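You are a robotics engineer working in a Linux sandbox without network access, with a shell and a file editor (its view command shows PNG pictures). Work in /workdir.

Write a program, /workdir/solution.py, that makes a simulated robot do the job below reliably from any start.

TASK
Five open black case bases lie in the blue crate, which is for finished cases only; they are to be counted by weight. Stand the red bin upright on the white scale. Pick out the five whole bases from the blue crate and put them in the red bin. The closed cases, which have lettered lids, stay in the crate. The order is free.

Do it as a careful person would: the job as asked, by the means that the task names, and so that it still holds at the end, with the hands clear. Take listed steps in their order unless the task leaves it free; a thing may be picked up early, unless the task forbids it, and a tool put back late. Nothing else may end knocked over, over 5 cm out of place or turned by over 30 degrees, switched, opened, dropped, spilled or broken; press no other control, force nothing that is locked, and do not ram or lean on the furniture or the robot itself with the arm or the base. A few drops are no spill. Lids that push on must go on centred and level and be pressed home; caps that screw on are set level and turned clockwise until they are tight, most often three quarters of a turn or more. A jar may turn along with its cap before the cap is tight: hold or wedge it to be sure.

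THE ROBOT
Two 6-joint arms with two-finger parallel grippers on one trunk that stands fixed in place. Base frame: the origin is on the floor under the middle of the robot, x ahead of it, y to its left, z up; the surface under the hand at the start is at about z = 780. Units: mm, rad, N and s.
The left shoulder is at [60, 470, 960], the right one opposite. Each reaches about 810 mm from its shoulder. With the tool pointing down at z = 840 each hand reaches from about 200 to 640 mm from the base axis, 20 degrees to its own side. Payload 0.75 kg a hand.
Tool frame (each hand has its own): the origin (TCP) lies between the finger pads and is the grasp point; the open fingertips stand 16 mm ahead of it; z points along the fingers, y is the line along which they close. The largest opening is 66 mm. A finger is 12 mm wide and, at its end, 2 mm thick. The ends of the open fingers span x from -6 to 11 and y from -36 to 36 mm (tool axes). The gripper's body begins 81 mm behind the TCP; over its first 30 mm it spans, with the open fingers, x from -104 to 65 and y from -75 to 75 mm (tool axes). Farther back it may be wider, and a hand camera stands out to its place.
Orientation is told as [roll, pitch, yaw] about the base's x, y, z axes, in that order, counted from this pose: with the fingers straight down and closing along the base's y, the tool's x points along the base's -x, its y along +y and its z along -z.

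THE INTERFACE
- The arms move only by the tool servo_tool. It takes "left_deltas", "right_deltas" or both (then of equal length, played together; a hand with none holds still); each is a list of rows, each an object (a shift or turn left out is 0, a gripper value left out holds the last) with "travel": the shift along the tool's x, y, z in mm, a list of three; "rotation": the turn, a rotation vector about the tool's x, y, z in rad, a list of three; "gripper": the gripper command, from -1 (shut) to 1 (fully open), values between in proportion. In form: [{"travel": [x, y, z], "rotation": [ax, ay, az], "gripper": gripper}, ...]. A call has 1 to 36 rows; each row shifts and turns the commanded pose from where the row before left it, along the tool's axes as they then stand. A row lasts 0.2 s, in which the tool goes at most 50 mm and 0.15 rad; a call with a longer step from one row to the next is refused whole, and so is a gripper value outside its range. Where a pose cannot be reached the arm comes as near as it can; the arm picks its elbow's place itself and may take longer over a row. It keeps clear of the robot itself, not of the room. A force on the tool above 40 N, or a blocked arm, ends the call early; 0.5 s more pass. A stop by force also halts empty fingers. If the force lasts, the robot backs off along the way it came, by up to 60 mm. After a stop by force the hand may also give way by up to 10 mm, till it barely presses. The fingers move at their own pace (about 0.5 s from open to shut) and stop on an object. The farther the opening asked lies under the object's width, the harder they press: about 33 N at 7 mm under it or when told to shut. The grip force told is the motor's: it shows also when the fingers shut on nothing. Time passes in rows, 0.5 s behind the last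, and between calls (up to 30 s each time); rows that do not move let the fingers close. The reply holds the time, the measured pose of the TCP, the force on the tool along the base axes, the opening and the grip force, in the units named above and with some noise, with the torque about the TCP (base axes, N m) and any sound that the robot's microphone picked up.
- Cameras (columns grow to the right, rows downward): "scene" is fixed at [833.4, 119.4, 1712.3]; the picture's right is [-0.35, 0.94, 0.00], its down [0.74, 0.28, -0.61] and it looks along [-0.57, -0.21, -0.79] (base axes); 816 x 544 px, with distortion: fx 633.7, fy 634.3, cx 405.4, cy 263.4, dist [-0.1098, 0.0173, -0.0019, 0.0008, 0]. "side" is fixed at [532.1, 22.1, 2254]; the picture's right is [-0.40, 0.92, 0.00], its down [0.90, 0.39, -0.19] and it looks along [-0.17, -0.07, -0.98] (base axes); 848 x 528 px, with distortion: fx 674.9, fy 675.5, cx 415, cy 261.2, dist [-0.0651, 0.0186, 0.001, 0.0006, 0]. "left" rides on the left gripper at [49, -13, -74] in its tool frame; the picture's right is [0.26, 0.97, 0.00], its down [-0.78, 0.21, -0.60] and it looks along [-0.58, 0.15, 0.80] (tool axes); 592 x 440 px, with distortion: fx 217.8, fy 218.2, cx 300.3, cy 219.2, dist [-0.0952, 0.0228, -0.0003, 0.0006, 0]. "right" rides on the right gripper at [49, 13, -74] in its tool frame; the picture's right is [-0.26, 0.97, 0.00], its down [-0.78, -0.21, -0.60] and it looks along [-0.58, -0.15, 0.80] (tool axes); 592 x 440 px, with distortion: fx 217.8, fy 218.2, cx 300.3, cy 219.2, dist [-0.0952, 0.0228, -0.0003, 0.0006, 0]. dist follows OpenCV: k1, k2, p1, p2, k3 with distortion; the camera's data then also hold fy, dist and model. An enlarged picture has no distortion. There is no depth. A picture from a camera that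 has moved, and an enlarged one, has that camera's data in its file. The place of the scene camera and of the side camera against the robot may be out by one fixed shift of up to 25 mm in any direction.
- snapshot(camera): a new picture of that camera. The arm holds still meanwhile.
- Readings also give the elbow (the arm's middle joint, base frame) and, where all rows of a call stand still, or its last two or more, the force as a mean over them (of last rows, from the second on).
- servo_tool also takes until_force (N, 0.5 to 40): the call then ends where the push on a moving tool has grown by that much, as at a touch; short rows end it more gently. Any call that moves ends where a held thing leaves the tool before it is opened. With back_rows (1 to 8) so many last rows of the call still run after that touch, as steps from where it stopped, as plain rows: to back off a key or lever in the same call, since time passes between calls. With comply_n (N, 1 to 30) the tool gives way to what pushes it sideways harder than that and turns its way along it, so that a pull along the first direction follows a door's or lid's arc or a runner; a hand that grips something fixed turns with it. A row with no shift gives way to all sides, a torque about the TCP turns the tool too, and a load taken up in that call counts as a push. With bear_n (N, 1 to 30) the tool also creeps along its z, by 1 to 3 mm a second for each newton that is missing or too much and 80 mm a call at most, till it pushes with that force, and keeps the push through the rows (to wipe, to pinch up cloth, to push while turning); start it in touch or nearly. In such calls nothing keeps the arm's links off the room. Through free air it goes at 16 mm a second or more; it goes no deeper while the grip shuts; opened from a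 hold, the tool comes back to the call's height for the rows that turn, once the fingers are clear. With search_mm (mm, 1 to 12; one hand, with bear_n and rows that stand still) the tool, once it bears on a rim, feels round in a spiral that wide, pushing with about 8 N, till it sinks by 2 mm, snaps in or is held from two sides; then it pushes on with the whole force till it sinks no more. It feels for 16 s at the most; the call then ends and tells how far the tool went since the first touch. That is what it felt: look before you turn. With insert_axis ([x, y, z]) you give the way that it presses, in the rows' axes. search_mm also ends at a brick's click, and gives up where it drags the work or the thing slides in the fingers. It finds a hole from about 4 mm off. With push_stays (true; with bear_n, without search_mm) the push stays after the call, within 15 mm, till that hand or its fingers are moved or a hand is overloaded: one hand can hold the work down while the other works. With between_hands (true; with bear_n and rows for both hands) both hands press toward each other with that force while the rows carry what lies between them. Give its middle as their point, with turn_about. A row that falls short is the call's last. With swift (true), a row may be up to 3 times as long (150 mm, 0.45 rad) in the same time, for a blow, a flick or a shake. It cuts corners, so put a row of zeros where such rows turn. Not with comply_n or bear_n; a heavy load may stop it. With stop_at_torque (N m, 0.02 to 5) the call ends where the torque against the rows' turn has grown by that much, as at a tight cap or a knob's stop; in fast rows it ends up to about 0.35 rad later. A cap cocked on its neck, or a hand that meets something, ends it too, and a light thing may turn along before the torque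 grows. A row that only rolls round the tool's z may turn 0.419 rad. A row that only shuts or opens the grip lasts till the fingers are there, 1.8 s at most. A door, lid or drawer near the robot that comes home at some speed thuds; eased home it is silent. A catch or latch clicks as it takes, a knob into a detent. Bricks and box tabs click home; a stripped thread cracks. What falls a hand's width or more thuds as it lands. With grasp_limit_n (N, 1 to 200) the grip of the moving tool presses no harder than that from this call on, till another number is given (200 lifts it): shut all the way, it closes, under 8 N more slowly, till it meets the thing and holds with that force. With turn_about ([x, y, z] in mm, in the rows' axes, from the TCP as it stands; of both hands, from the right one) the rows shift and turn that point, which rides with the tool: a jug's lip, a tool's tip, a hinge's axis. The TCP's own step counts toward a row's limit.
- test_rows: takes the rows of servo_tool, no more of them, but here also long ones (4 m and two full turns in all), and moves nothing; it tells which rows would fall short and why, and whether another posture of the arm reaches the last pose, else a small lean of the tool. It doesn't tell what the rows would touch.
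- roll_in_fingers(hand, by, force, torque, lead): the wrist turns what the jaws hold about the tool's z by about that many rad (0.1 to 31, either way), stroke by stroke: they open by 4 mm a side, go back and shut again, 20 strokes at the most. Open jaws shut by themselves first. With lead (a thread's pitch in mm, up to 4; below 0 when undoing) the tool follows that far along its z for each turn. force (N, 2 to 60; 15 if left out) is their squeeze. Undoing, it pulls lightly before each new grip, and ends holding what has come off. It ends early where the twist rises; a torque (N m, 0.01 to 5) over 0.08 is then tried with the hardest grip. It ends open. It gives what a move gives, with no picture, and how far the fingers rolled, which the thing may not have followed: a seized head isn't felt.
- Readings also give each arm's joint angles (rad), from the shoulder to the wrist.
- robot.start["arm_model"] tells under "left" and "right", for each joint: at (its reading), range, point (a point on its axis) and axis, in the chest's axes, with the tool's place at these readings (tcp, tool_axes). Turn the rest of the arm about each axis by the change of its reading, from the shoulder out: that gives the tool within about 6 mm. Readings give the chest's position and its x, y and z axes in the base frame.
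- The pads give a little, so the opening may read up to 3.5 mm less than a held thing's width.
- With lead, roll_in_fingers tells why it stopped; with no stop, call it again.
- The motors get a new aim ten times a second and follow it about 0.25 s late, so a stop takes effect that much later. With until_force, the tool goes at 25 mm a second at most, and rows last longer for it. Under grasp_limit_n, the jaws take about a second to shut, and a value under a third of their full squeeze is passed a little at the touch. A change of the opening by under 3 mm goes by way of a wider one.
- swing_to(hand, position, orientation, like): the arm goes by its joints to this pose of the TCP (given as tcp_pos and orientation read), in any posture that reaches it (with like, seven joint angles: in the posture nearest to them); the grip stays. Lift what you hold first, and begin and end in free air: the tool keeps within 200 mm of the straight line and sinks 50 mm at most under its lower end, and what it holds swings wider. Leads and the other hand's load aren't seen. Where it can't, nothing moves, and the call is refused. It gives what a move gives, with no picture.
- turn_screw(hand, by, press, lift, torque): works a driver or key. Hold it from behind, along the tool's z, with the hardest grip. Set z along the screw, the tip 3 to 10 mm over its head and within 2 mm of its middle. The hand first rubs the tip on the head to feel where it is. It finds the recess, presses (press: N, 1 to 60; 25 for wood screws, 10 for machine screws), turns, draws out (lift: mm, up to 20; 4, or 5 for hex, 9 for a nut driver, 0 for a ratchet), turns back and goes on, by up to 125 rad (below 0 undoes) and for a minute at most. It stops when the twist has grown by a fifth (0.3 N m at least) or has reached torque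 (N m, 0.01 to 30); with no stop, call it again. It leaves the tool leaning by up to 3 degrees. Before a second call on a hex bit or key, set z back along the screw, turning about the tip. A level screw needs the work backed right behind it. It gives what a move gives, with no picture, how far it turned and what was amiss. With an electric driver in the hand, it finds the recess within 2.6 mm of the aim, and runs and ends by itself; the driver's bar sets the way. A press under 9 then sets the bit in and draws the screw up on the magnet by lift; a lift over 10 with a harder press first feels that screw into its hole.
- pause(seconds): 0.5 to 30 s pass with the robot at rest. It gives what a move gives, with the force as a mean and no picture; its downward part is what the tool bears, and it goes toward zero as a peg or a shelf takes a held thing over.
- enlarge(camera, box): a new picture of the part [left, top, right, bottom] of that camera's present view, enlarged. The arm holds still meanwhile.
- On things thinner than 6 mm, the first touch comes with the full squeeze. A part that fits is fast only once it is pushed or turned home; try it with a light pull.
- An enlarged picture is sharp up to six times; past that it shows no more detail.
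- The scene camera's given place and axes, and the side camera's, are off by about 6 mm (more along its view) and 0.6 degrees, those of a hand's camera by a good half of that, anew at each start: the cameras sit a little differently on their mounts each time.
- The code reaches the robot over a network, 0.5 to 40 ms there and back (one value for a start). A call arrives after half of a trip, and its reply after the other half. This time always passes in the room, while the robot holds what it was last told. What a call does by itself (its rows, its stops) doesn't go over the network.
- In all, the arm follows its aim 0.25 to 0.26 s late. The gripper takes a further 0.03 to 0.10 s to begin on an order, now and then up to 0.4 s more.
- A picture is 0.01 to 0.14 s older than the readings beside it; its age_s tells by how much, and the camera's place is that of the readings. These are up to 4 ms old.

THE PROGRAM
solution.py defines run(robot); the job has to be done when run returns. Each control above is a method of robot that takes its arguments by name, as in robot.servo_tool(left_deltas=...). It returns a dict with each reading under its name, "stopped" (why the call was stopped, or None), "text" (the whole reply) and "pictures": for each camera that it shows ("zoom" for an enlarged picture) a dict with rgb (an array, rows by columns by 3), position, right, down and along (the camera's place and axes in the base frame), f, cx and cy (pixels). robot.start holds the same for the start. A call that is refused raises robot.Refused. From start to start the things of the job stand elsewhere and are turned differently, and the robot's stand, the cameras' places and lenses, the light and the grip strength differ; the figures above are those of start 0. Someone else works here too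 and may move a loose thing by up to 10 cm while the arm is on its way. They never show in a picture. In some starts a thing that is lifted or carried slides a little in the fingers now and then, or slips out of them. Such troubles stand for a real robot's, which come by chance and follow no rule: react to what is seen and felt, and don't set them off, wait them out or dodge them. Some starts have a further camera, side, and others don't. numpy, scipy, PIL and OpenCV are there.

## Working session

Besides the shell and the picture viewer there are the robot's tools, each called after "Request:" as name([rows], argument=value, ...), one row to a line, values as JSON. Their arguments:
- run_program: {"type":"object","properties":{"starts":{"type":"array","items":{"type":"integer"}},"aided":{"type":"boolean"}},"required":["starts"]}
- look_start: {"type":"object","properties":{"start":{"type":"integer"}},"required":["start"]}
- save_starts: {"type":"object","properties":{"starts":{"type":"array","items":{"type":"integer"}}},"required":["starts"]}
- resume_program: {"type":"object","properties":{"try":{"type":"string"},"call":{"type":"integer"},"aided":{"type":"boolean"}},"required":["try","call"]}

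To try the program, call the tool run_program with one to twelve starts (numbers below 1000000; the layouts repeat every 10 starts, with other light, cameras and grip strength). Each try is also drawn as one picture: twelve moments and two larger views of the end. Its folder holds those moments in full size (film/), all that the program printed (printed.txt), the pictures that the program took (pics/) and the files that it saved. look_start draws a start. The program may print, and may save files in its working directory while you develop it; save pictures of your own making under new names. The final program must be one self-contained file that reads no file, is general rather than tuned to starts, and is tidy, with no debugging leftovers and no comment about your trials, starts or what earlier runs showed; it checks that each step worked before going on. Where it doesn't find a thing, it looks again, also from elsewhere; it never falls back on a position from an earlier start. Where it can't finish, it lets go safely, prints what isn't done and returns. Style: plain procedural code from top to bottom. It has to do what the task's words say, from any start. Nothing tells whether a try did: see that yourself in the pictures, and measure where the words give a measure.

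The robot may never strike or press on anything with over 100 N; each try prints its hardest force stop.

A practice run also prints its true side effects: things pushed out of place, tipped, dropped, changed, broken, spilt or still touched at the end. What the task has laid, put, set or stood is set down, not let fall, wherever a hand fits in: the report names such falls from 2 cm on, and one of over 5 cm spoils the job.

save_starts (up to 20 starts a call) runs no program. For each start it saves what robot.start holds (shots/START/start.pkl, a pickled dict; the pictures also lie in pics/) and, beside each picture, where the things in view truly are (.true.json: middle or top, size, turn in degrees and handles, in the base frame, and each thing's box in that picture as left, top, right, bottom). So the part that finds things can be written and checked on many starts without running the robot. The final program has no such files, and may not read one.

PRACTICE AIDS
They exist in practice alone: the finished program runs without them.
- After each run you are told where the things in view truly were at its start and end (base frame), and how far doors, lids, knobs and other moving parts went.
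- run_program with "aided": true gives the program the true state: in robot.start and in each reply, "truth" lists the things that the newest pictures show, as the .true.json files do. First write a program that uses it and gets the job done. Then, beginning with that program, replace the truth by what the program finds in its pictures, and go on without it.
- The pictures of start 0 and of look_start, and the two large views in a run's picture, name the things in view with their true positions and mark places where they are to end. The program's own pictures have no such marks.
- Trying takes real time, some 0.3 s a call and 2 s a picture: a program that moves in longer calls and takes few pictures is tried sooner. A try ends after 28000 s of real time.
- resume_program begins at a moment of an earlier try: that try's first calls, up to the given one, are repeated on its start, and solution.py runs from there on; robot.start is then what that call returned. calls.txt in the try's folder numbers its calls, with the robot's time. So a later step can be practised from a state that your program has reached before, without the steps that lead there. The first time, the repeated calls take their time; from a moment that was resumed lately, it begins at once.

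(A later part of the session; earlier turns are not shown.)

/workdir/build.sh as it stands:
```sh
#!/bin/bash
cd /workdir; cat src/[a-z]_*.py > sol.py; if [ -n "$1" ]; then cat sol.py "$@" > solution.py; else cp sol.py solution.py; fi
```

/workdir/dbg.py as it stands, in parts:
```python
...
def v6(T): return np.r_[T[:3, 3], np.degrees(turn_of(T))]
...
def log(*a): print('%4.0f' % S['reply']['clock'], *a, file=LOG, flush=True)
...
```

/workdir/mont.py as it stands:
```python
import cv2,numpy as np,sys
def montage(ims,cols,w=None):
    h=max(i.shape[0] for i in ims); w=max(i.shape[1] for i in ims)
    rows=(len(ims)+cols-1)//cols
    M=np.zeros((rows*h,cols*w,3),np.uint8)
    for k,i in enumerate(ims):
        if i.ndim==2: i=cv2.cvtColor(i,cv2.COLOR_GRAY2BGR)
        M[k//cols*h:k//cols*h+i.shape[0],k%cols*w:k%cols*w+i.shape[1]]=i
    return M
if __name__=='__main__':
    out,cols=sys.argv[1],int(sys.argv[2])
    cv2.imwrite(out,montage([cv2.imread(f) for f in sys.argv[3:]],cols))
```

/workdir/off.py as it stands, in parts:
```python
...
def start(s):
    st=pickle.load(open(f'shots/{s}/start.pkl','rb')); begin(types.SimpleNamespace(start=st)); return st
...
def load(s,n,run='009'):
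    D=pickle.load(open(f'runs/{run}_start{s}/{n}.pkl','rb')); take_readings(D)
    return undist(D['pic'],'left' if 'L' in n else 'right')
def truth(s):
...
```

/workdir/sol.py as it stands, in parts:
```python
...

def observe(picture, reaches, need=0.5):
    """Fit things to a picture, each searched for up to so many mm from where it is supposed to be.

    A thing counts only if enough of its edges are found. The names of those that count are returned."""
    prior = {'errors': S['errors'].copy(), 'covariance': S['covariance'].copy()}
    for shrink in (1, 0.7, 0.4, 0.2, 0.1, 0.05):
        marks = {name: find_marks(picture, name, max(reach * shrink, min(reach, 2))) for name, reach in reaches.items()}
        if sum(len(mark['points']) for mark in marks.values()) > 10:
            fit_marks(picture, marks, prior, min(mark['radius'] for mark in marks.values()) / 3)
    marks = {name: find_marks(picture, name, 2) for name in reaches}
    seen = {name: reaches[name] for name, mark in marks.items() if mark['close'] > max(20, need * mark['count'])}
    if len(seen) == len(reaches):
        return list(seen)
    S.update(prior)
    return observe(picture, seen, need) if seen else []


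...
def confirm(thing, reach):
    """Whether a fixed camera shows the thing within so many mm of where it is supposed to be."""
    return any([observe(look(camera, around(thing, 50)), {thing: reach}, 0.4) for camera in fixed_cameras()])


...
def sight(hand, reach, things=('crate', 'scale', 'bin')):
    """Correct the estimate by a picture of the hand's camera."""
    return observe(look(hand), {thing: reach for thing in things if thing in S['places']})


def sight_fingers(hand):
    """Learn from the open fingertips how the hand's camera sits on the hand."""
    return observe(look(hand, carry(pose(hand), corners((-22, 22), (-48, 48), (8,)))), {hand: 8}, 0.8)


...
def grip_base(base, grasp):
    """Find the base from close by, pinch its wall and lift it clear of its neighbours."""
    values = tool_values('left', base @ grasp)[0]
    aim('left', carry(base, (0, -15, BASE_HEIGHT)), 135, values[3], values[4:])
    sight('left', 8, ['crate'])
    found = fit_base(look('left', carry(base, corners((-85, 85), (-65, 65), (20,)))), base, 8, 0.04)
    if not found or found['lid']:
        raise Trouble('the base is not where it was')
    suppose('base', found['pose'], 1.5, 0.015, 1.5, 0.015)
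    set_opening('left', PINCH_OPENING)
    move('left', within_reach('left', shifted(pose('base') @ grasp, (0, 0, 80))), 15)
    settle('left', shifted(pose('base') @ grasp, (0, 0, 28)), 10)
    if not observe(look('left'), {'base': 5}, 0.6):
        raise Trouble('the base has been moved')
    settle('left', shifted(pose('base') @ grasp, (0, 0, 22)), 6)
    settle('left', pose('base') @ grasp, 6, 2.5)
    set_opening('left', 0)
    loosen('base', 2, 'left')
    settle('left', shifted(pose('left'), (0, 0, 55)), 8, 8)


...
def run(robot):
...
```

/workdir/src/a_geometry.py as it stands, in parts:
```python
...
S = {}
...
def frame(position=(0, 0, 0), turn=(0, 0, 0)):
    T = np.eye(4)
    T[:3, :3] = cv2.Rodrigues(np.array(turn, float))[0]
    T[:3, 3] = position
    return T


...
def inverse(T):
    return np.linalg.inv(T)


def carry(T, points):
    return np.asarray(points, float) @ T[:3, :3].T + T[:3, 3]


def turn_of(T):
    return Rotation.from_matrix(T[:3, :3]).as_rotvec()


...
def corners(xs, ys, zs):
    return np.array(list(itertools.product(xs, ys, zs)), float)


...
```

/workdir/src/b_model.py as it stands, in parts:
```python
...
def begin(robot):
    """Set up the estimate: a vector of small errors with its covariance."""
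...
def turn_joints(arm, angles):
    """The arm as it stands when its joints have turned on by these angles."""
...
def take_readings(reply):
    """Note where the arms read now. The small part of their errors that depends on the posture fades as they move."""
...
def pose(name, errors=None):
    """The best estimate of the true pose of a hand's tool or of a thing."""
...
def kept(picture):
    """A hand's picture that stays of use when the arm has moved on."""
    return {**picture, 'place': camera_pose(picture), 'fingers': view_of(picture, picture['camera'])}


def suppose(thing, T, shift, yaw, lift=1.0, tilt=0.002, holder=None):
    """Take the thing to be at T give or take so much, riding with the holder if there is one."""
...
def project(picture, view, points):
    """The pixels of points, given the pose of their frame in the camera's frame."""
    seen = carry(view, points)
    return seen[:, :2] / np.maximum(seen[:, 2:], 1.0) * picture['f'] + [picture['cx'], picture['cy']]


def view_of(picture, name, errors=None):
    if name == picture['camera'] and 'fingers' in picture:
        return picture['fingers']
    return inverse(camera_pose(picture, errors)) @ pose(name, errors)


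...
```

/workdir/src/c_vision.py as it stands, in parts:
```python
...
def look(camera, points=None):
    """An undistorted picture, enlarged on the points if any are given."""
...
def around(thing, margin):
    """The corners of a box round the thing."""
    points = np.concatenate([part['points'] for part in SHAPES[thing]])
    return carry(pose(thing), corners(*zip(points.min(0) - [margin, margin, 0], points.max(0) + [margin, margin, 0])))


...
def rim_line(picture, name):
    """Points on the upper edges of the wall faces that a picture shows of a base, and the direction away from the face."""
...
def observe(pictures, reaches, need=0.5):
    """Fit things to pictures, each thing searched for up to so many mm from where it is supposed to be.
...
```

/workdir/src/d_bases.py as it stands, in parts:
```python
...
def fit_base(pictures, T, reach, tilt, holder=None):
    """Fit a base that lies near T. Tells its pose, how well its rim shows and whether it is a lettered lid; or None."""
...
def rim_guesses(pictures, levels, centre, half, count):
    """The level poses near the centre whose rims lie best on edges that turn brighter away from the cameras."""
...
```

```bash
cd /workdir && cat > fr1.py <<'E'
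# joint backlash from logged calls
import pickle,sys,types,numpy as np
import importlib.util
from off import *
def series(run):
    C=pickle.load(open(f'runs/{run}/calls.pkl','rb'))
    st=pickle.load(open(f"shots/{int(run.split('start')[1])%20}/start.pkl",'rb')); st.update(C[0][2])
    begin(types.SimpleNamespace(start=st))
    cmd={h:dict(S['arms'][h]) for h in ('left','right')}; out={'left':[],'right':[]}
    def ik(arm,T):
        for _ in range(8):
            miss=np.r_[T[:3,3]-arm['tool'][:3,3],200*turn_of(T@inverse(arm['tool']))]
            J=np.c_[np.cross(arm['axes'],arm['tool'][:3,3]-arm['points']),200*arm['axes']]
            arm=turn_joints(arm,np.linalg.solve(J@J.T+1*np.eye(6),J@miss))
        arm['tool']=T; return arm
    for n,k,r in C[1:]:
        if 'left_tcp_pos' not in r: continue
        prev=dict(S['arms']); take_readings(r)
        for h in cmd:
            rows=k.get(h+'_deltas',[])
            T=cmd[h]['tool']; last=T; a=None
            for row in rows: last=T; T=T@frame(row.get('travel',(0,0,0)),row.get('rotation',(0,0,0)))
            if any('travel' in x for x in rows):
                a=ik(S['arms'][h],T); b=ik(a,last); cmd[h]=a
                out[h].append((r['clock'],len(rows),np.degrees(a['angles']-S['arms'][h]['angles']),np.degrees(a['angles']-b['angles']),np.degrees(S['arms'][h]['angles']-prev[h]['angles']),(T-S['arms'][h]['tool'])[:3,3]))
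    return out
if __name__=='__main__':
    np.set_printoptions(precision=1,suppress=True,linewidth=200,formatter={'float':lambda v:'%5.1f'%v})
    o=series(sys.argv[1])
    for x in o['left'][:60]: print('%4.0f %2d'%x[:2],'lag',x[2],'lastrow',x[3],'xyz',x[5])
E
git -C . status >/dev/null 2>&1; python3 fr1.py 011_start0
```

```text
   2  7 lag [ -0.0  -1.0   0.9  -0.0   0.2   0.1] lastrow [ -2.8  -3.9   3.0   0.0   0.7  -2.8] xyz [ -3.7   4.5  -0.5]
  14 23 lag [  0.2   0.6  -0.6  -0.0   0.1  -0.1] lastrow [  0.3   3.1  -4.9  -0.0   1.6  -3.6] xyz [ -0.0  -2.8  -2.2]
  22  2 lag [  0.0   0.3   0.2   0.4  -1.1   0.0] lastrow [  0.7   1.9  -1.3   0.2  -1.7   0.8] xyz [  0.4  -4.2  -2.9]
  32 23 lag [ -0.2  -0.8   0.6  -0.2   0.2   0.3] lastrow [ -1.4  -1.8   1.2  -0.1   0.9   2.6] xyz [ -1.9   4.2   0.6]
 116  7 lag [  0.4   0.8  -0.7  -0.4   0.3   0.6] lastrow [  0.9   5.0  -6.9  -0.8   2.9   0.6] xyz [  0.2  -2.8  -1.8]
 132  8 lag [  0.3  -0.3  -0.1  -0.4  -0.5   0.3] lastrow [ -3.3   0.6  -0.7   2.0  -0.8  -3.0] xyz [  0.5  -1.6   2.5]
 155 30 lag [  0.4  -0.0   0.5  -0.6  -0.3  -0.3] lastrow [  0.4   0.9  -1.4  -0.5   0.9  -5.8] xyz [ -0.8  -1.2  -2.0]
 173  7 lag [  0.1  -1.1   0.7  -0.0  -0.3  -0.0] lastrow [ -1.0  -4.5   5.1   2.0  -1.7  -1.0] xyz [ -3.0   1.8   2.7]
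 199 36 lag [  0.1  -0.4   0.6   0.3  -0.3   0.4] lastrow [  0.5   2.0  -3.1  -0.2   1.0   5.4] xyz [ -2.6   0.2   0.7]
 200  1 lag [  0.2  -0.2   0.3   0.1   0.1   0.2] lastrow [  0.5   2.2  -3.4  -0.2   1.2   5.3] xyz [ -2.7   0.3   0.4]
 220 35 lag [  0.0  -0.3   0.5  -0.3  -0.1  -0.2] lastrow [ -0.8   0.8  -1.1  -0.0   0.8  -5.9] xyz [ -0.3   1.4  -0.3]
 221  3 lag [  0.0  -0.1   1.3  -0.1  -0.5  -0.4] lastrow [ -0.0   1.4   0.7  -0.2  -0.8  -0.2] xyz [ -1.6   2.0  -5.9]
 228  5 lag [  0.2  -2.2   1.1  -0.1  -0.5   0.2] lastrow [  0.1  -1.3   4.3   0.2  -3.1  -0.2] xyz [ -1.6  -0.9  13.9]
 230  5 lag [  0.3  -0.3   0.7  -0.3  -0.2  -0.1] lastrow [  0.0   0.4   0.7   0.0  -1.5  -0.0] xyz [ -3.1   0.9  -0.5]
 231  3 lag [  0.3   0.4   0.2  -0.4   0.4   0.2] lastrow [  0.0   0.6  -0.1  -0.1   0.1  -0.1] xyz [ -2.9   1.6  -3.8]
 231  1 lag [  0.3   0.2  -0.1  -0.5   0.1   0.3] lastrow [ -0.0   0.7  -0.6  -0.2   0.6   0.2] xyz [ -0.7  -0.3  -1.4]
 232  1 lag [  0.2   0.0  -0.1  -0.3   0.2   0.2] lastrow [  0.0  -0.1  -0.3  -0.0  -0.3   0.1] xyz [ -0.4  -0.0   0.2]
 235  1 lag [  0.1  -0.0   0.4  -0.2  -0.1   0.3] lastrow [ -0.1   0.1   0.3   0.1  -0.8   0.0] xyz [ -1.4   1.5  -1.6]
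 236  1 lag [ -0.0  -0.1   0.9  -0.2  -0.3   0.3] lastrow [ -0.1  -0.1   0.5   0.1  -0.3   0.1] xyz [ -2.4   3.3  -3.2]
 236  1 lag [ -0.0  -0.2   0.9  -0.2  -0.2   0.2] lastrow [ -0.1  -0.1   0.5  -0.0  -0.2  -0.0] xyz [ -2.1   3.2  -2.4]
 238  4 lag [ -0.0   0.1   0.9  -0.2  -0.3   0.0] lastrow [ -0.0   0.5   0.2   0.0  -0.7  -0.1] xyz [ -2.9   4.0  -5.4]
 239  1 lag [  0.0   0.1   0.8  -0.3  -0.1  -0.1] lastrow [  0.0   0.3   0.1  -0.0  -0.1  -0.2] xyz [ -2.8   3.5  -4.3]
 242  7 lag [  0.0  -2.0  -0.2  -0.6   0.2   0.1] lastrow [  0.0  -0.6  -0.6  -0.0   1.1   0.1] xyz [  3.9  -1.7  17.7]
 244  5 lag [  0.0  -2.3  -0.0  -0.4  -0.0   0.0] lastrow [ -0.0  -0.4  -0.2  -0.0   0.1   0.0] xyz [  3.4  -1.5  19.5]
 248 10 lag [ -0.1  -2.0  -0.4  -0.4   0.5  -0.0] lastrow [ -0.1  -1.0  -0.9  -0.0   1.9   0.0] xyz [ -0.1   2.8  17.5]
 254 23 lag [  0.3  -1.6   0.6  -0.2  -0.1   0.6] lastrow [  1.2  -0.4   0.6  -0.5  -1.2   5.1] xyz [ -2.9   3.2   8.3]
 256  9 lag [  0.3   0.2  -0.7   0.1   0.6   0.3] lastrow [  0.6   5.5  -9.3  -0.1   3.8   0.7] xyz [ -3.0  -1.1   1.6]
 261  3 lag [  0.1  -0.2   0.3   0.2   0.0  -0.4] lastrow [  0.2   0.7  -0.7  -0.4   0.3  -0.1] xyz [ -2.2   0.2   0.1]
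 264 12 lag [ -0.0  -0.4   0.9   0.2  -0.3  -0.2] lastrow [ -0.1   0.6  -0.1   0.1   0.0  -0.1] xyz [ -0.9   1.5  -1.3]
 266  7 lag [  0.1  -0.3   1.4   0.2  -0.5   0.2] lastrow [ -0.1   0.4   0.4   0.1  -0.6  -0.0] xyz [ -2.3   2.9  -4.9]
 266  1 lag [  0.1  -0.7   1.7   0.3  -0.7   0.0] lastrow [  0.1   0.0   0.6  -0.0  -0.2   0.4] xyz [ -2.9   2.4  -2.4]
 267  1 lag [  0.1  -1.0   1.8   0.4  -0.9  -0.2] lastrow [  0.0  -0.3   0.2   0.1  -0.2  -0.2] xyz [ -3.5   1.8   0.3]
 268  1 lag [  0.1  -1.4   1.6   0.5  -0.8  -0.4] lastrow [  0.0  -0.3   0.2   0.1  -0.2  -0.2] xyz [ -3.3   0.9   5.6]
 270  5 lag [  0.1  -0.7   2.1   0.6  -1.3  -0.4] lastrow [  0.0   0.3   0.7   0.0  -1.0  -0.1] xyz [ -3.9   2.6  -4.6]
 271  2 lag [  0.1  -0.0   0.9   0.6  -0.1  -0.3] lastrow [ -0.0   0.3   0.3   0.0  -0.3   0.0] xyz [ -3.6   2.6  -5.0]
 272  5 lag [  0.0  -0.8   1.4   0.4  -0.7  -0.3] lastrow [ -0.2   0.8  -0.9   0.5   0.6  -0.2] xyz [ -1.8   1.5   1.2]
 273  2 lag [ -0.1  -1.5   1.6   0.2  -1.0  -0.3] lastrow [ -0.0  -0.4   0.1  -0.1  -0.2   0.0] xyz [ -0.2   0.5   7.4]
 274  2 lag [  0.0  -2.1   1.6   0.1  -0.9  -0.1] lastrow [ -0.0  -0.3   0.1  -0.1  -0.1   0.0] xyz [ -0.1  -0.4  13.6]
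 275  2 lag [  0.1  -2.7   1.6   0.0  -0.5   0.1] lastrow [  0.0  -0.3  -0.0  -0.1   0.0   0.1] xyz [ -0.5  -0.7  19.8]
 276  2 lag [ -0.1  -2.2   1.5   0.7  -0.5  -0.2] lastrow [ -0.2   0.3  -0.0   0.7  -0.2  -0.4] xyz [ -1.3   0.1  14.6]
 277  2 lag [  0.0  -1.6   1.5   0.3  -0.5  -0.1] lastrow [ -0.1   0.3  -0.0   0.3   0.0  -0.1] xyz [ -1.3   0.9   9.2]
 278  1 lag [  0.1  -1.1   1.4  -0.1  -0.4   0.1] lastrow [  0.1   0.5  -0.1  -0.4  -0.0   0.1] xyz [ -1.5   2.0   3.6]
 279  2 lag [  0.2  -0.6   1.4   0.0  -0.4   0.2] lastrow [  0.1   0.3  -0.0  -0.2   0.0   0.1] xyz [ -2.9   2.8  -1.3]
 282  4 lag [  0.1  -3.0   2.0   0.3  -0.8  -0.2] lastrow [  0.4  -1.0   0.6  -1.0  -0.2   0.6] xyz [ -2.1  -0.4  20.6]
 284  6 lag [ -0.0  -3.0   1.1   0.2  -0.6  -0.1] lastrow [ -0.0  -0.5  -0.8   0.1   1.0  -0.0] xyz [ -0.2  -0.8  25.1]
 286  5 lag [  0.1  -3.1   1.0   0.4  -0.4  -0.1] lastrow [  0.0  -0.4  -1.0  -0.2   1.0   0.1] xyz [ -2.4   0.4  26.8]
 288  8 lag [  0.1  -2.7   0.6   0.2  -0.3   0.0] lastrow [  0.1  -0.6  -0.3  -0.2   0.2   0.1] xyz [ -2.8   2.2  24.5]
 294 16 lag [ -0.1  -2.3   0.8   0.4   0.0   0.2] lastrow [ -0.0  -0.2  -0.0  -0.0   0.7   5.8] xyz [ -1.7   4.8  18.0]
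 312 14 lag [  0.1  -0.9   0.3  -0.6   0.6   0.1] lastrow [ -3.6  -2.6   3.0  -0.6  -0.4  -3.1] xyz [ -1.6   3.9   3.0]
 313  3 lag [  0.5   0.5   0.3  -0.6   0.5   0.5] lastrow [  0.3   1.6   2.2  -0.8  -3.3   0.9] xyz [ -2.6   1.8  -4.1]
```

```bash
cd /workdir && cat > ed.py <<'E'
def sub(f,a,b,c=1):
    s=open(f).read(); assert a in s,(f,a); open(f,'w').write(s.replace(a,b,c))
def between(f,a,b,new):
    s=open(f).read(); i=s.index(a); j=s.index(b,i) if b else len(s); open(f,'w').write(s[:i]+new+s[j:])
A,B,C,D,E,F,G=['src/'+n+'.py' for n in 'a_geometry b_model c_vision d_bases e_moves f_plan g_task'.split()]
E
python3 - <<'E'
from ed import *
import re
s=open(G).read()
s=s.replace("observe(look(camera, around(thing, 50)),","observe([look(camera, around(thing, 50))],").replace("observe(picture,","observe([picture],")
s=s.replace("observe(look(hand),","observe([look(hand)],").replace("observe(look('left'),","observe([look('left')],")
s=s.replace("observe(look(hand, carry(pose(hand), corners((-22, 22), (-48, 48), (8,)))),","observe([look(hand, carry(pose(hand), corners((-22, 22), (-48, 48), (8,))))],")
s=re.sub(r"fit_base\((look\('left', carry\(\w+, corners\(\(-85, 85\), \(-65, 65\), \(20,\)\)\)\)),",r"fit_base([\1],",s)
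open(G,'w').write(s)
E
./build.sh dbg.py
cat > t8.py <<'E'
# multi-view survey offline
import sys,time,glob
from off import *
def state(f):
    p,st,tr=pickle.load(open(f,'rb')); S.update(st); p.setdefault('opening',st['reply'].get(p['camera']+'_grip_width')); return p,tr
def views(run):
    s=int(run.split('start')[1]); start(s%20); log=open(glob.glob(f'runs/{run}/log.txt')[0] if glob.glob(f'runs/{run}/log.txt') else f'runs/{run}/printed.txt').read()
    import re
    ns=[int(n) for n in re.findall(r'pic (\d+) left sight<survey_crate',log)][:4]
    return [kept(state(f'runs/{run}/p{n+1:03d}.pkl')[0]) for n in ns],truth(s%20)
def views9(s):
    st=start(s); tr=truth(s)
    for th in ('crate','scale','bin'): suppose(th,tr[th],.3,0.001)
    out=[]
    for n in ('FLz0','FLz1','SL0','SL1','SL2','SL3','SL0','SL1','SL2','SL3'):
        p=load(s,n); p['opening']=S['reply']['left_grip_width']
        observe([p],{'left':8} if 'z' in n else {'crate':35})
    for k in range(4):
        p=load(s,f'SL{k}'); p['opening']=S['reply']['left_grip_width']; observe([p],{'crate':15})
        for z in (0,1,2,3):
            q=load(s,f'SL{k}z{z}'); q['opening']=p['opening']; out.append(kept(q))
    return out,tr
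if __name__=='__main__':
  for run in sys.argv[1:]:
    P,tr=views(run)
    t=time.time(); mid=pose('crate')[:3,3]
    gs=rim_guesses(P,792+np.array([0,12,24,36]),mid[:2],np.array([110,160]),20); t1=time.time()-t
    print(run,'truth',[v6(inverse(tr['crate'])@T)[[0,1,2,5]] for T in tr['bases']])
    for T in gs:
        f=fit_base(P,T,5,0.06)
        print(v6(inverse(pose('crate'))@T)[[0,1,2,5]], f and (v6(inverse(pose('crate'))@f['pose']),f['close'],f['count'],round(f['score'],2),np.round(f['pattern'],3)*1000))
    print(t1,time.time()-t)
E
python3 t8.py 010_start0 011_start0 | sed 's/np.[a-z]*64//g;s/array//g;s/  */ /g'
```

```text
010_start0 truth [([ 65., -110., 12., 0.]), ([-70., 9., 12., 0.]), ([ -65., -110., 12., 0.]), ([66., 11., 37., 3.]), ([-68., 108., 13., 3.])]
[ 64.18 -108.92 10.44 0.09] (([ 65.27, -111.06, 6.15, 0.48, -3.24, 1.54]), (460), (492), (2.04), ([nan, 1., 1., 1.]))
[-69.51 9.37 10.7 0.09] (([-68.2 , 8.96, 11.6 , -2.76, -1.5 , 0.67]), (347), (498), (0.23), ([ 5., nan, nan, 2.]))
[ 32.68 -108.97 10.45 0.09] (([ 31.13, -111.25, 6.12, 0.62, -1.56, 0.94]), (397), (609), (-0.14), ([nan, 1., 1., 1.]))
[65.49 11.06 22.68 3.09] (([65.84, 10.83, 30.12, 1.03, -2.76, 3.46]), (330), (374), (1.25), ([nan, 1., 3., nan]))
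[-59.01 9.38 10.7 0.09] None
[ 57.82 116.02 34.89 0.09] (([ 57.41, 119.24, 33.23, 6.46, 3.23, 1.36]), (348), (432), (0.93), ([nan, 28., 27., nan]))
[-62.16 103.85 22.88 3.09] (([-64.2 , 105.41, 20.86, -0.41, 0.53, 3.71]), (367), (446), (1.08), ([ 6., 5., nan, 5.]))
[-62.17 108.38 10.89 3.09] (([-64.23, 105.5 , 20.56, -0.36, 0.47, 3.66]), (376), (447), (1.21), ([ 6., 5., nan, 5.]))
[65.48 12.54 34.68 3.09] (([65.89, 10.81, 30.33, 0.28, -0.53, 3.2 ]), (299), (371), (0.8), ([nan, 1., 3., nan]))
[ 58.17 -104.45 22.45 0.09] (([ 54.17, -108.08, 12.04, 2.22, 5.79, -2.14]), (388), (577), (0.05), ([nan, 1., 1., 1.]))
[59.48 15.5 46.69 3.09] (([59.53, 13.88, 48.73, -3.83, -3.33, 1.72]), (376), (465), (1.02), ([nan, 1., 3., nan]))
[ -61.83 -107.62 10.46 0.09] (([ -60.42, -106.46, 15.66, 3.75, -3.52, 0.83]), (418), (513), (1.18), ([ 1., nan, nan, 1.]))
[ 35.67 -104.49 22.46 0.09] (([ 31.25, -110.85, 6.94, 0.89, -0.74, 0.65]), (397), (608), (-0.13), ([nan, 1., 1., 1.]))
[ 57.81 119.05 22.9 0.09] (([ 55.41, 123.67, 25.51, 11.68, -0.08, 1.05]), (324), (466), (0.21), ([nan, 35., 26., nan]))
[48.98 14.06 10.69 3.09] None
[38.48 13.97 46.69 3.09] (([38.84, 13.17, 47.27, -3.13, 1.16, 1.94]), (327), (494), (-0.04), ([nan, 1., 3., nan]))
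[-15.68 111.45 10.89 6.09] None
[-47.17 108.4 10.89 3.09] None
[ 23.67 -104.51 22.46 0.09] (([ 30.35, -111.42, 5.73, 0.59, -2.73, 1.36]), (431), (646), (0.01), ([nan, 1., 1., 1.]))
[ -55.83 -103.13 22.47 0.09] (([ -60.2 , -106.25, 16.14, 3.79, -3.53, 1. ]), (415), (513), (1.13), ([ 1., nan, nan, 1.]))
14.203766107559204 32.12197709083557
011_start0 truth [([ 65., -110., 12., 0.]), ([-70., 9., 12., 0.]), ([ -65., -110., 12., 0.]), ([66., 11., 37., 3.]), ([-68., 108., 13., 3.])]
[ 64. -109.02 11.07 -0. ] (([ 65.4 , -110.82, 6.75, 0.93, -1.35, 0.68]), (466), (482), (2.24), ([nan, 1., 1., 1.]))
[-69.49 106.98 11.55 3. ] (([-67.42, 108.02, 12.17, 1.01, -4.25, 2.02]), (422), (551), (0.85), ([ 5., nan, nan, 5.]))
[ 32.5 -109.02 11.09 -0. ] (([ 31.45, -109.98, 8.24, 1.67, -2.56, 0.84]), (510), (696), (0.71), ([nan, 1., 1., 1.]))
[-67.99 9.48 11.37 -0. ] (([-67.93, 8.66, 9.52, -1.14, -0.68, 0.46]), (340), (437), (0.75), ([ 6., nan, nan, 2.]))
[67.01 10.95 23.29 3. ] (([66.25, 10.45, 31.29, -0.56, -0.65, 2.96]), (325), (352), (1.4), ([nan, 1., 3., nan]))
[ 58.03 114.43 35.49 -0. ] (([ 59.4 , 122.54, 28.05, 10.6 , 0.53, 1.15]), (376), (463), (1.04), ([nan, 29., 24., nan]))
[ -65. -109.02 11.14 -0. ] (([ -62.72, -109.3 , 9.89, 1.8 , -1.87, 0.47]), (445), (508), (1.64), ([ 1., nan, nan, 2.]))
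[-61.98 103.96 23.54 3. ] (([-64.61, 106.14, 18.07, 0.52, 0.49, 3.69]), (335), (445), (0.59), ([ 5., nan, nan, 5.]))
[59.53 13.91 47.3 3. ] (([60.19, 13.4 , 48.9 , -3.73, -1.5 , 2.1 ]), (369), (507), (0.48), ([nan, 1., 3., nan]))
[ 17.5 -109.02 11.1 -0. ] (([ 19.72, -108.81, 11.03, 2.32, -0.2 , 0.22]), (419), (668), (-0.41), ([nan, 1., 2., 2.]))
[65.52 10.93 35.29 3. ] (([66.25, 10.5 , 31.37, -0.32, -0.67, 2.96]), (349), (378), (1.5), ([nan, 1., 3., nan]))
[-55.99 9.48 11.36 -0. ] (([-56.09, 8.72, 9.08, -1.31, -1.86, 0.23]), (301), (427), (0.25), ([ 6., nan, 11., 2.]))
[-46.99 108.48 11.54 3. ] (([-47.03, 108.73, 13.45, 0.61, -1.99, 2.86]), (333), (489), (0.11), ([ 6., 4., nan, 5.]))
[-13.99 111.48 11.53 6. ] None
[ 58.02 117.45 23.5 -0. ] (([ 56.88, 122.32, 28.58, 10.89, -0.58, 0.66]), (410), (470), (1.49), ([nan, 32., 25., nan]))
[ 58.01 -104.55 23.08 -0. ] (([ 63.34, -108.74, 11.18, 2.12, -0.89, 0.39]), (449), (527), (1.51), ([nan, 1., 1., 1.]))
[-28.99 109.98 11.53 3. ] None
[ 35.51 -104.55 23.1 -0. ] (([ 32.68, -109.09, 10.33, 2.11, -0.72, 0.31]), (482), (656), (0.69), ([nan, 1., 1., 1.]))
[52.01 10.95 23.3 3. ] None
[ 59.51 121.98 11.5 -0. ] (([ 59.45, 123.15, 27.14, 11.48, 0.61, 1.2 ]), (373), (463), (0.99), ([nan, 30., 24., nan]))
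13.389542579650879 30.93823480606079
```

```bash
cd /workdir && cat > t9.py <<'E'
from t8 import *
P,tr=views(sys.argv[1]); ims=[]
for p in P:
    im=cv2.resize((255*(p['rgb'][...,::-1]/255.)**.6).astype(np.uint8),None,fx=1.6,fy=1.6,interpolation=cv2.INTER_CUBIC)
    for T in tr['bases']:
        suppose('base',pose('crate')@inverse(tr['crate'])@T,1,.01)
        pts=rim_line(p,'base')[0][::3]
        for u in project(p,view_of(p,'base'),pts): cv2.circle(im,tuple(np.int32((u+.5)*1.6)),1,(0,255,0),-1)
    ims.append(im)
cv2.imwrite('v/a.png',montage(ims,2))
E
python3 t9.py 011_start0
```

```text
(no output)
```

View /workdir/v/a.png

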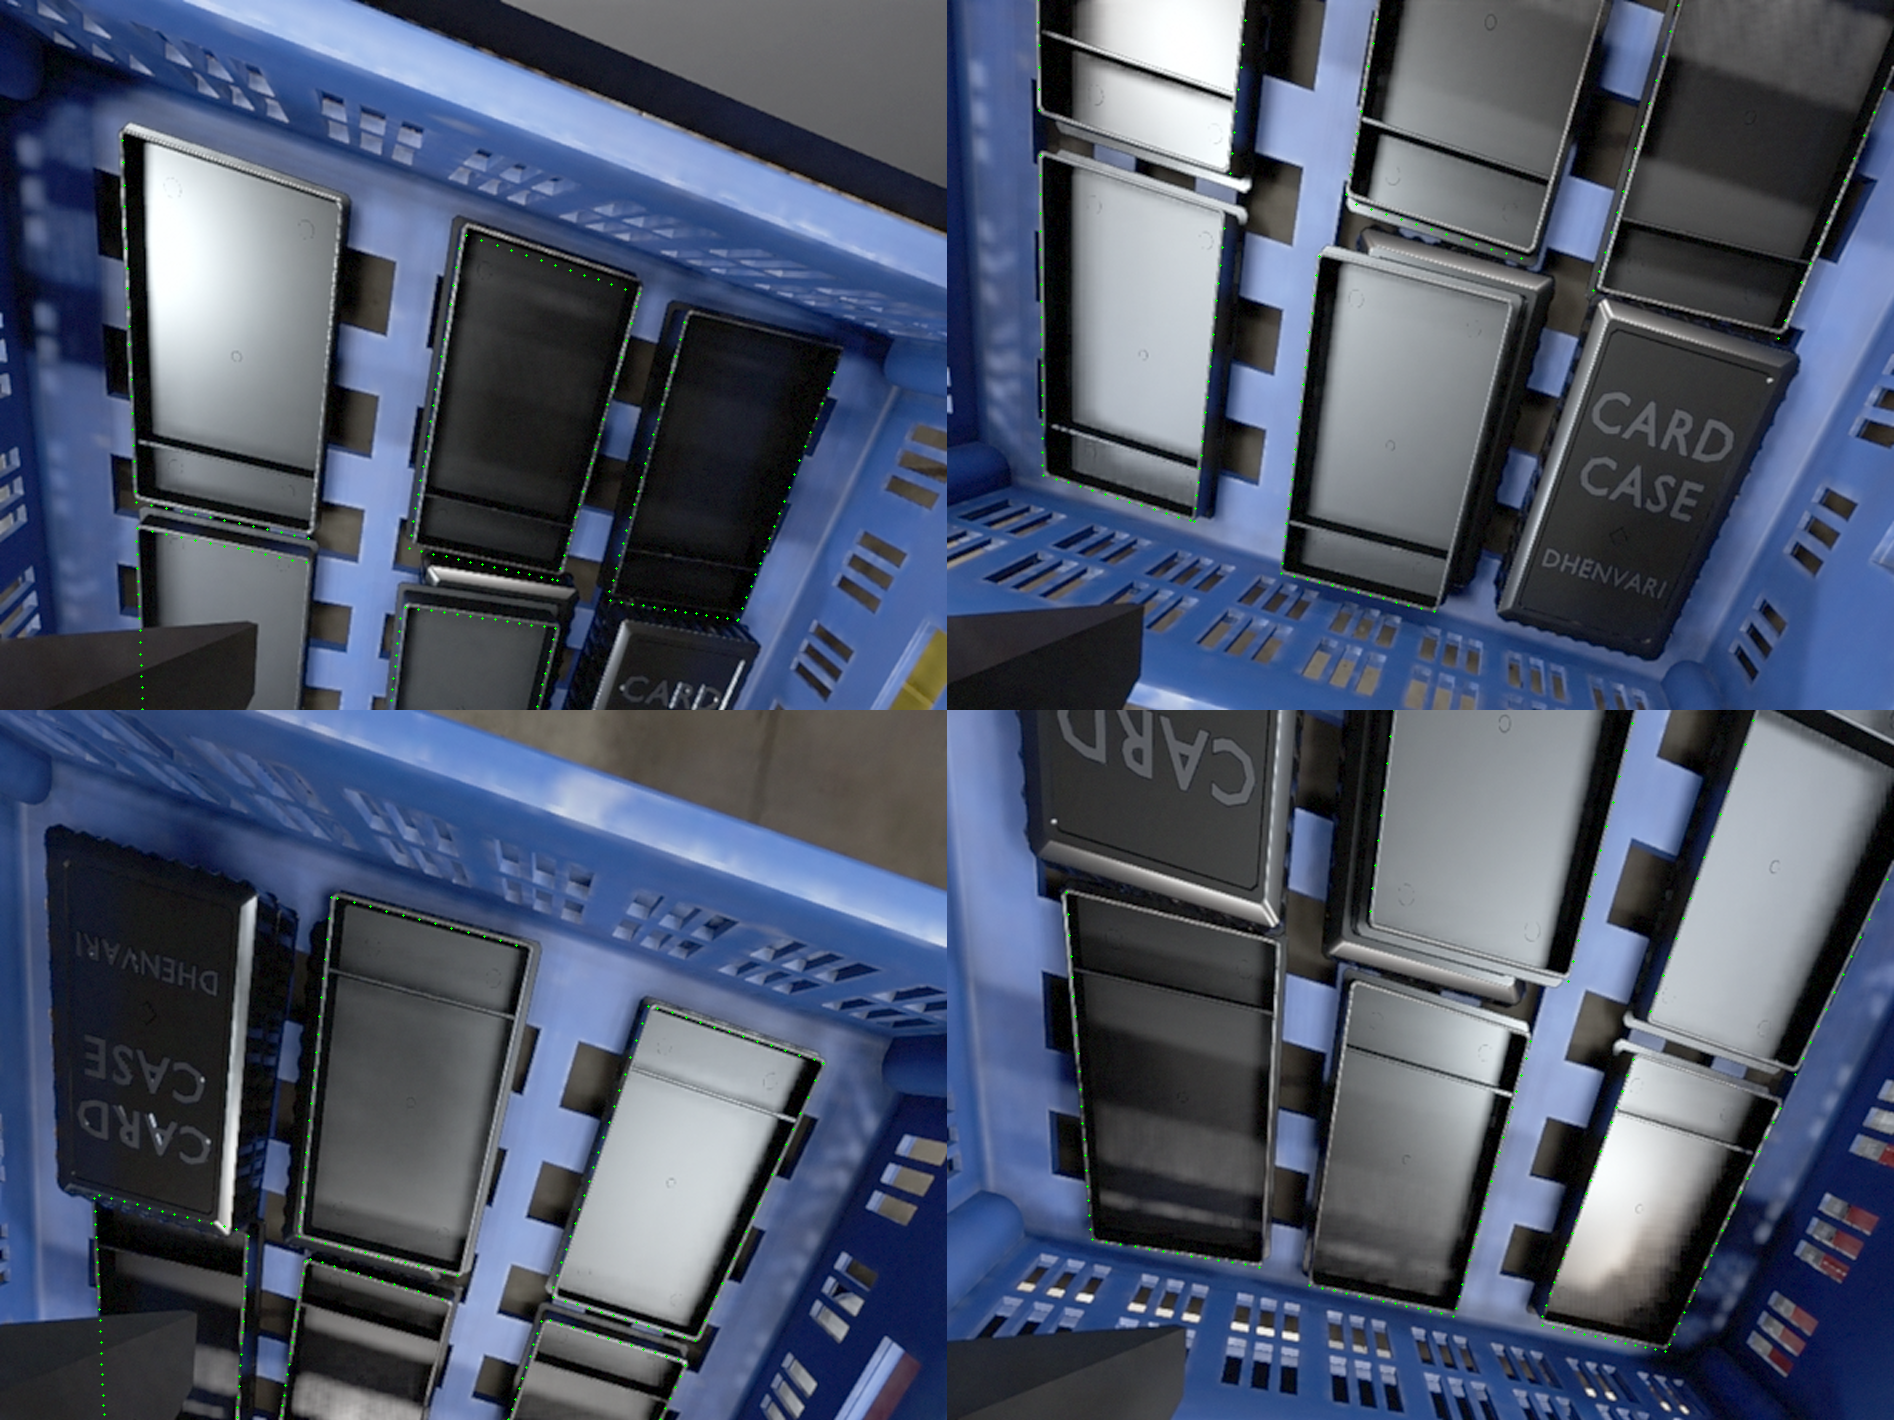

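```bash
cd /workdir && python3 - <<'E'
from ed import *
between('t8.py',"    return [kept(state","def views9","""    V=[]
    for n in ns:
        w=state(f'runs/{run}/p{n:03d}.pkl')[0]; z=state(f'runs/{run}/p{n+1:03d}.pkl')[0]; V.append((S['reply'],w,z))
    out=[]
    for reply,w,z in V:
        take_readings(reply); observe([w],{'crate':6,'bin':6}); out.append(kept(z))
    return out,truth(s%20)
""")
sub('t8.py',"    for T in gs:","    for T in [pose('crate')@inverse(tr['crate'])@T for T in tr['bases']]+gs[:12]:")
sub('t8.py',"[0,12,24,36]","[0,24,42]")
E
python3 t8.py 010_start0 011_start0 | sed 's/np.[a-z]*64//g;s/array//g;s/  */ /g'
```

```text
010_start0 truth [([ 65., -110., 12., 0.]), ([-70., 9., 12., 0.]), ([ -65., -110., 12., 0.]), ([66., 11., 37., 3.]), ([-68., 108., 13., 3.])]
[ 65. -110. 12. -0.] (([ 65.22, -110.4 , 6.16, 1.13, 0.15, 0.37]), (477), (488), (2.35), ([nan, 1., 1., 1.]))
[-70. 9. 12. -0.] (([-68.19, 8.88, 9.47, -0.87, -1.73, 0.54]), (349), (438), (0.88), ([ 5., nan, nan, 2.]))
[ -65. -110. 12. -0.] (([ -62.56, -108.8 , 10.86, 2.39, -1.87, 0.54]), (448), (513), (1.64), ([ 1., nan, nan, 1.]))
[66. 11. 37. 3.] (([65.52, 10.99, 30.68, -0.12, 1.32, 3.09]), (396), (410), (1.9), ([nan, 1., 3., nan]))
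[-68. 108. 13. 3.] (([-65.32, 106.71, 15.96, 0.51, 0.85, 3.81]), (383), (445), (1.34), ([ 6., 5., nan, 5.]))
[ 64.32 -108.84 10.39 0.17] (([ 65.21, -110.41, 6.13, 1.13, 0.17, 0.36]), (477), (488), (2.35), ([nan, 1., 1., 1.]))
[ 31.32 -108.93 10.4 0.17] (([ 30.54, -109.37, 9.08, 1.98, -0.69, 0.46]), (472), (637), (0.73), ([nan, 1., 1., 1.]))
[-68.03 9.27 10.69 0.17] (([-68.15, 8.88, 9.53, -0.87, -1.81, 0.55]), (349), (438), (0.88), ([ 5., nan, nan, 2.]))
[-69.81 106.77 10.92 3.17] (([-65.43, 106.79, 15.65, 0.44, 0.89, 3.83]), (383), (445), (1.34), ([ 6., 5., nan, 5.]))
[ -64.68 -109.22 10.42 0.17] (([ -62.55, -108.81, 10.84, 2.39, -1.89, 0.54]), (448), (513), (1.64), ([ 1., nan, nan, 1.]))
[-59.32 108.3 10.92 3.17] (([-58.74, 107.54, 14.8 , 0.56, 0.13, 3.54]), (347), (460), (0.62), ([ 6., 4., nan, 5.]))
[-56.03 9.31 10.69 0.17] (([-55.37, 8.78, 9.81, -1.3 , -1.99, 0.32]), (311), (414), (0.54), ([ 6., nan, 10., 2.]))
[ 57.66 116.09 34.92 0.17] (([ 56.83, 122.15, 28.53, 9.79, -0.33, 0.86]), (388), (465), (1.21), ([nan, 30., 26., nan]))
[ 17.82 -108.97 10.4 0.17] (([ 15.56, -108.79, 10.57, 2.32, 0.78, -0.02]), (404), (653), (-0.48), ([nan, 2., 3., 2.]))
[65.47 11.11 34.67 3.17] (([65.52, 11. , 30.66, -0.11, 1.34, 3.09]), (396), (410), (1.9), ([nan, 1., 3., nan]))
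[-15.83 111.43 10.92 6.17] None
[-27.82 109.89 10.92 3.17] None
8.02192997932434 23.63517117500305
011_start0 truth [([ 65., -110., 12., 0.]), ([-70., 9., 12., 0.]), ([ -65., -110., 12., 0.]), ([66., 11., 37., 3.]), ([-68., 108., 13., 3.])]
[ 65. -110. 12. 0.] (([ 65.47, -109.42, 7.76, 1.77, -0.63, 0.4 ]), (464), (527), (1.74), ([nan, 1., 1., 1.]))
[-70. 9. 12. 0.] (([-67.84, 8.94, 10.51, -1.57, -2.07, 0.44]), (363), (469), (0.78), ([ 6., nan, nan, 2.]))
[ -65. -110. 12. 0.] (([ -62.97, -108.08, 11.79, 2.75, -1.18, 0.34]), (433), (509), (1.45), ([ 1., nan, nan, 2.]))
[66. 11. 37. 3.] (([65.9 , 11.46, 30.85, 1.27, 0.67, 3.11]), (364), (378), (1.73), ([nan, 1., 3., nan]))
[-68. 108. 13. 3.] (([-64.77, 106.43, 17.42, -0.06, 0.72, 3.8 ]), (342), (445), (0.7), ([ 5., nan, nan, 5.]))
[ 64.1 -107.47 11.13 0.05] (([ 65.47, -109.42, 7.75, 1.77, -0.67, 0.42]), (466), (527), (1.77), ([nan, 1., 1., 1.]))
[-68. 9.41 11.48 0.05] (([-67.83, 8.94, 10.51, -1.57, -2.09, 0.45]), (362), (469), (0.76), ([ 6., nan, nan, 2.]))
[ 31.1 -107.5 11.15 0.05] (([ 30.45, -108.18, 11.12, 2.75, -1.68, 0.65]), (477), (661), (0.56), ([nan, 1., 1., 1.]))
[-69.59 106.91 11.7 3.05] (([-68.24, 108.43, 11.84, 0.64, -4.94, 1.69]), (374), (550), (0.11), ([ 5., nan, nan, 5.]))
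[-60.59 108.42 11.7 3.05] (([-63.44, 105.29, 20.78, -0.19, 0.14, 3.64]), (342), (445), (0.7), ([ 5., 5., nan, 5.]))
[ -64.9 -107.58 11.21 0.05] (([ -62.97, -108.08, 11.79, 2.76, -1.19, 0.34]), (433), (509), (1.45), ([ 1., nan, nan, 2.]))
[-56. 9.42 11.47 0.05] (([-55.75, 8.77, 10.46, -2.16, -1.46, 0.23]), (327), (450), (0.42), ([ 6., nan, 11., 2.]))
[ 57.92 115.97 35.64 0.05] (([ 57.19, 121.89, 29.82, 9.94, -0.43, 0.82]), (379), (470), (1.02), ([nan, 30., 26., nan]))
[ 17.6 -107.51 11.16 0.05] (([ 19.27, -107.69, 12.45, 3.01, 0.05, 0.17]), (417), (668), (-0.44), ([nan, 1., 2., 2.]))
[65.51 10.98 35.4 3.05] (([65.84, 11.44, 30.8 , 1.2 , 0.71, 3.15]), (365), (378), (1.75), ([nan, 1., 3., nan]))
[-15.59 111.46 11.68 6.05] None
[-29.09 109.95 11.68 3.05] None
9.997959852218628 26.103915452957153
```

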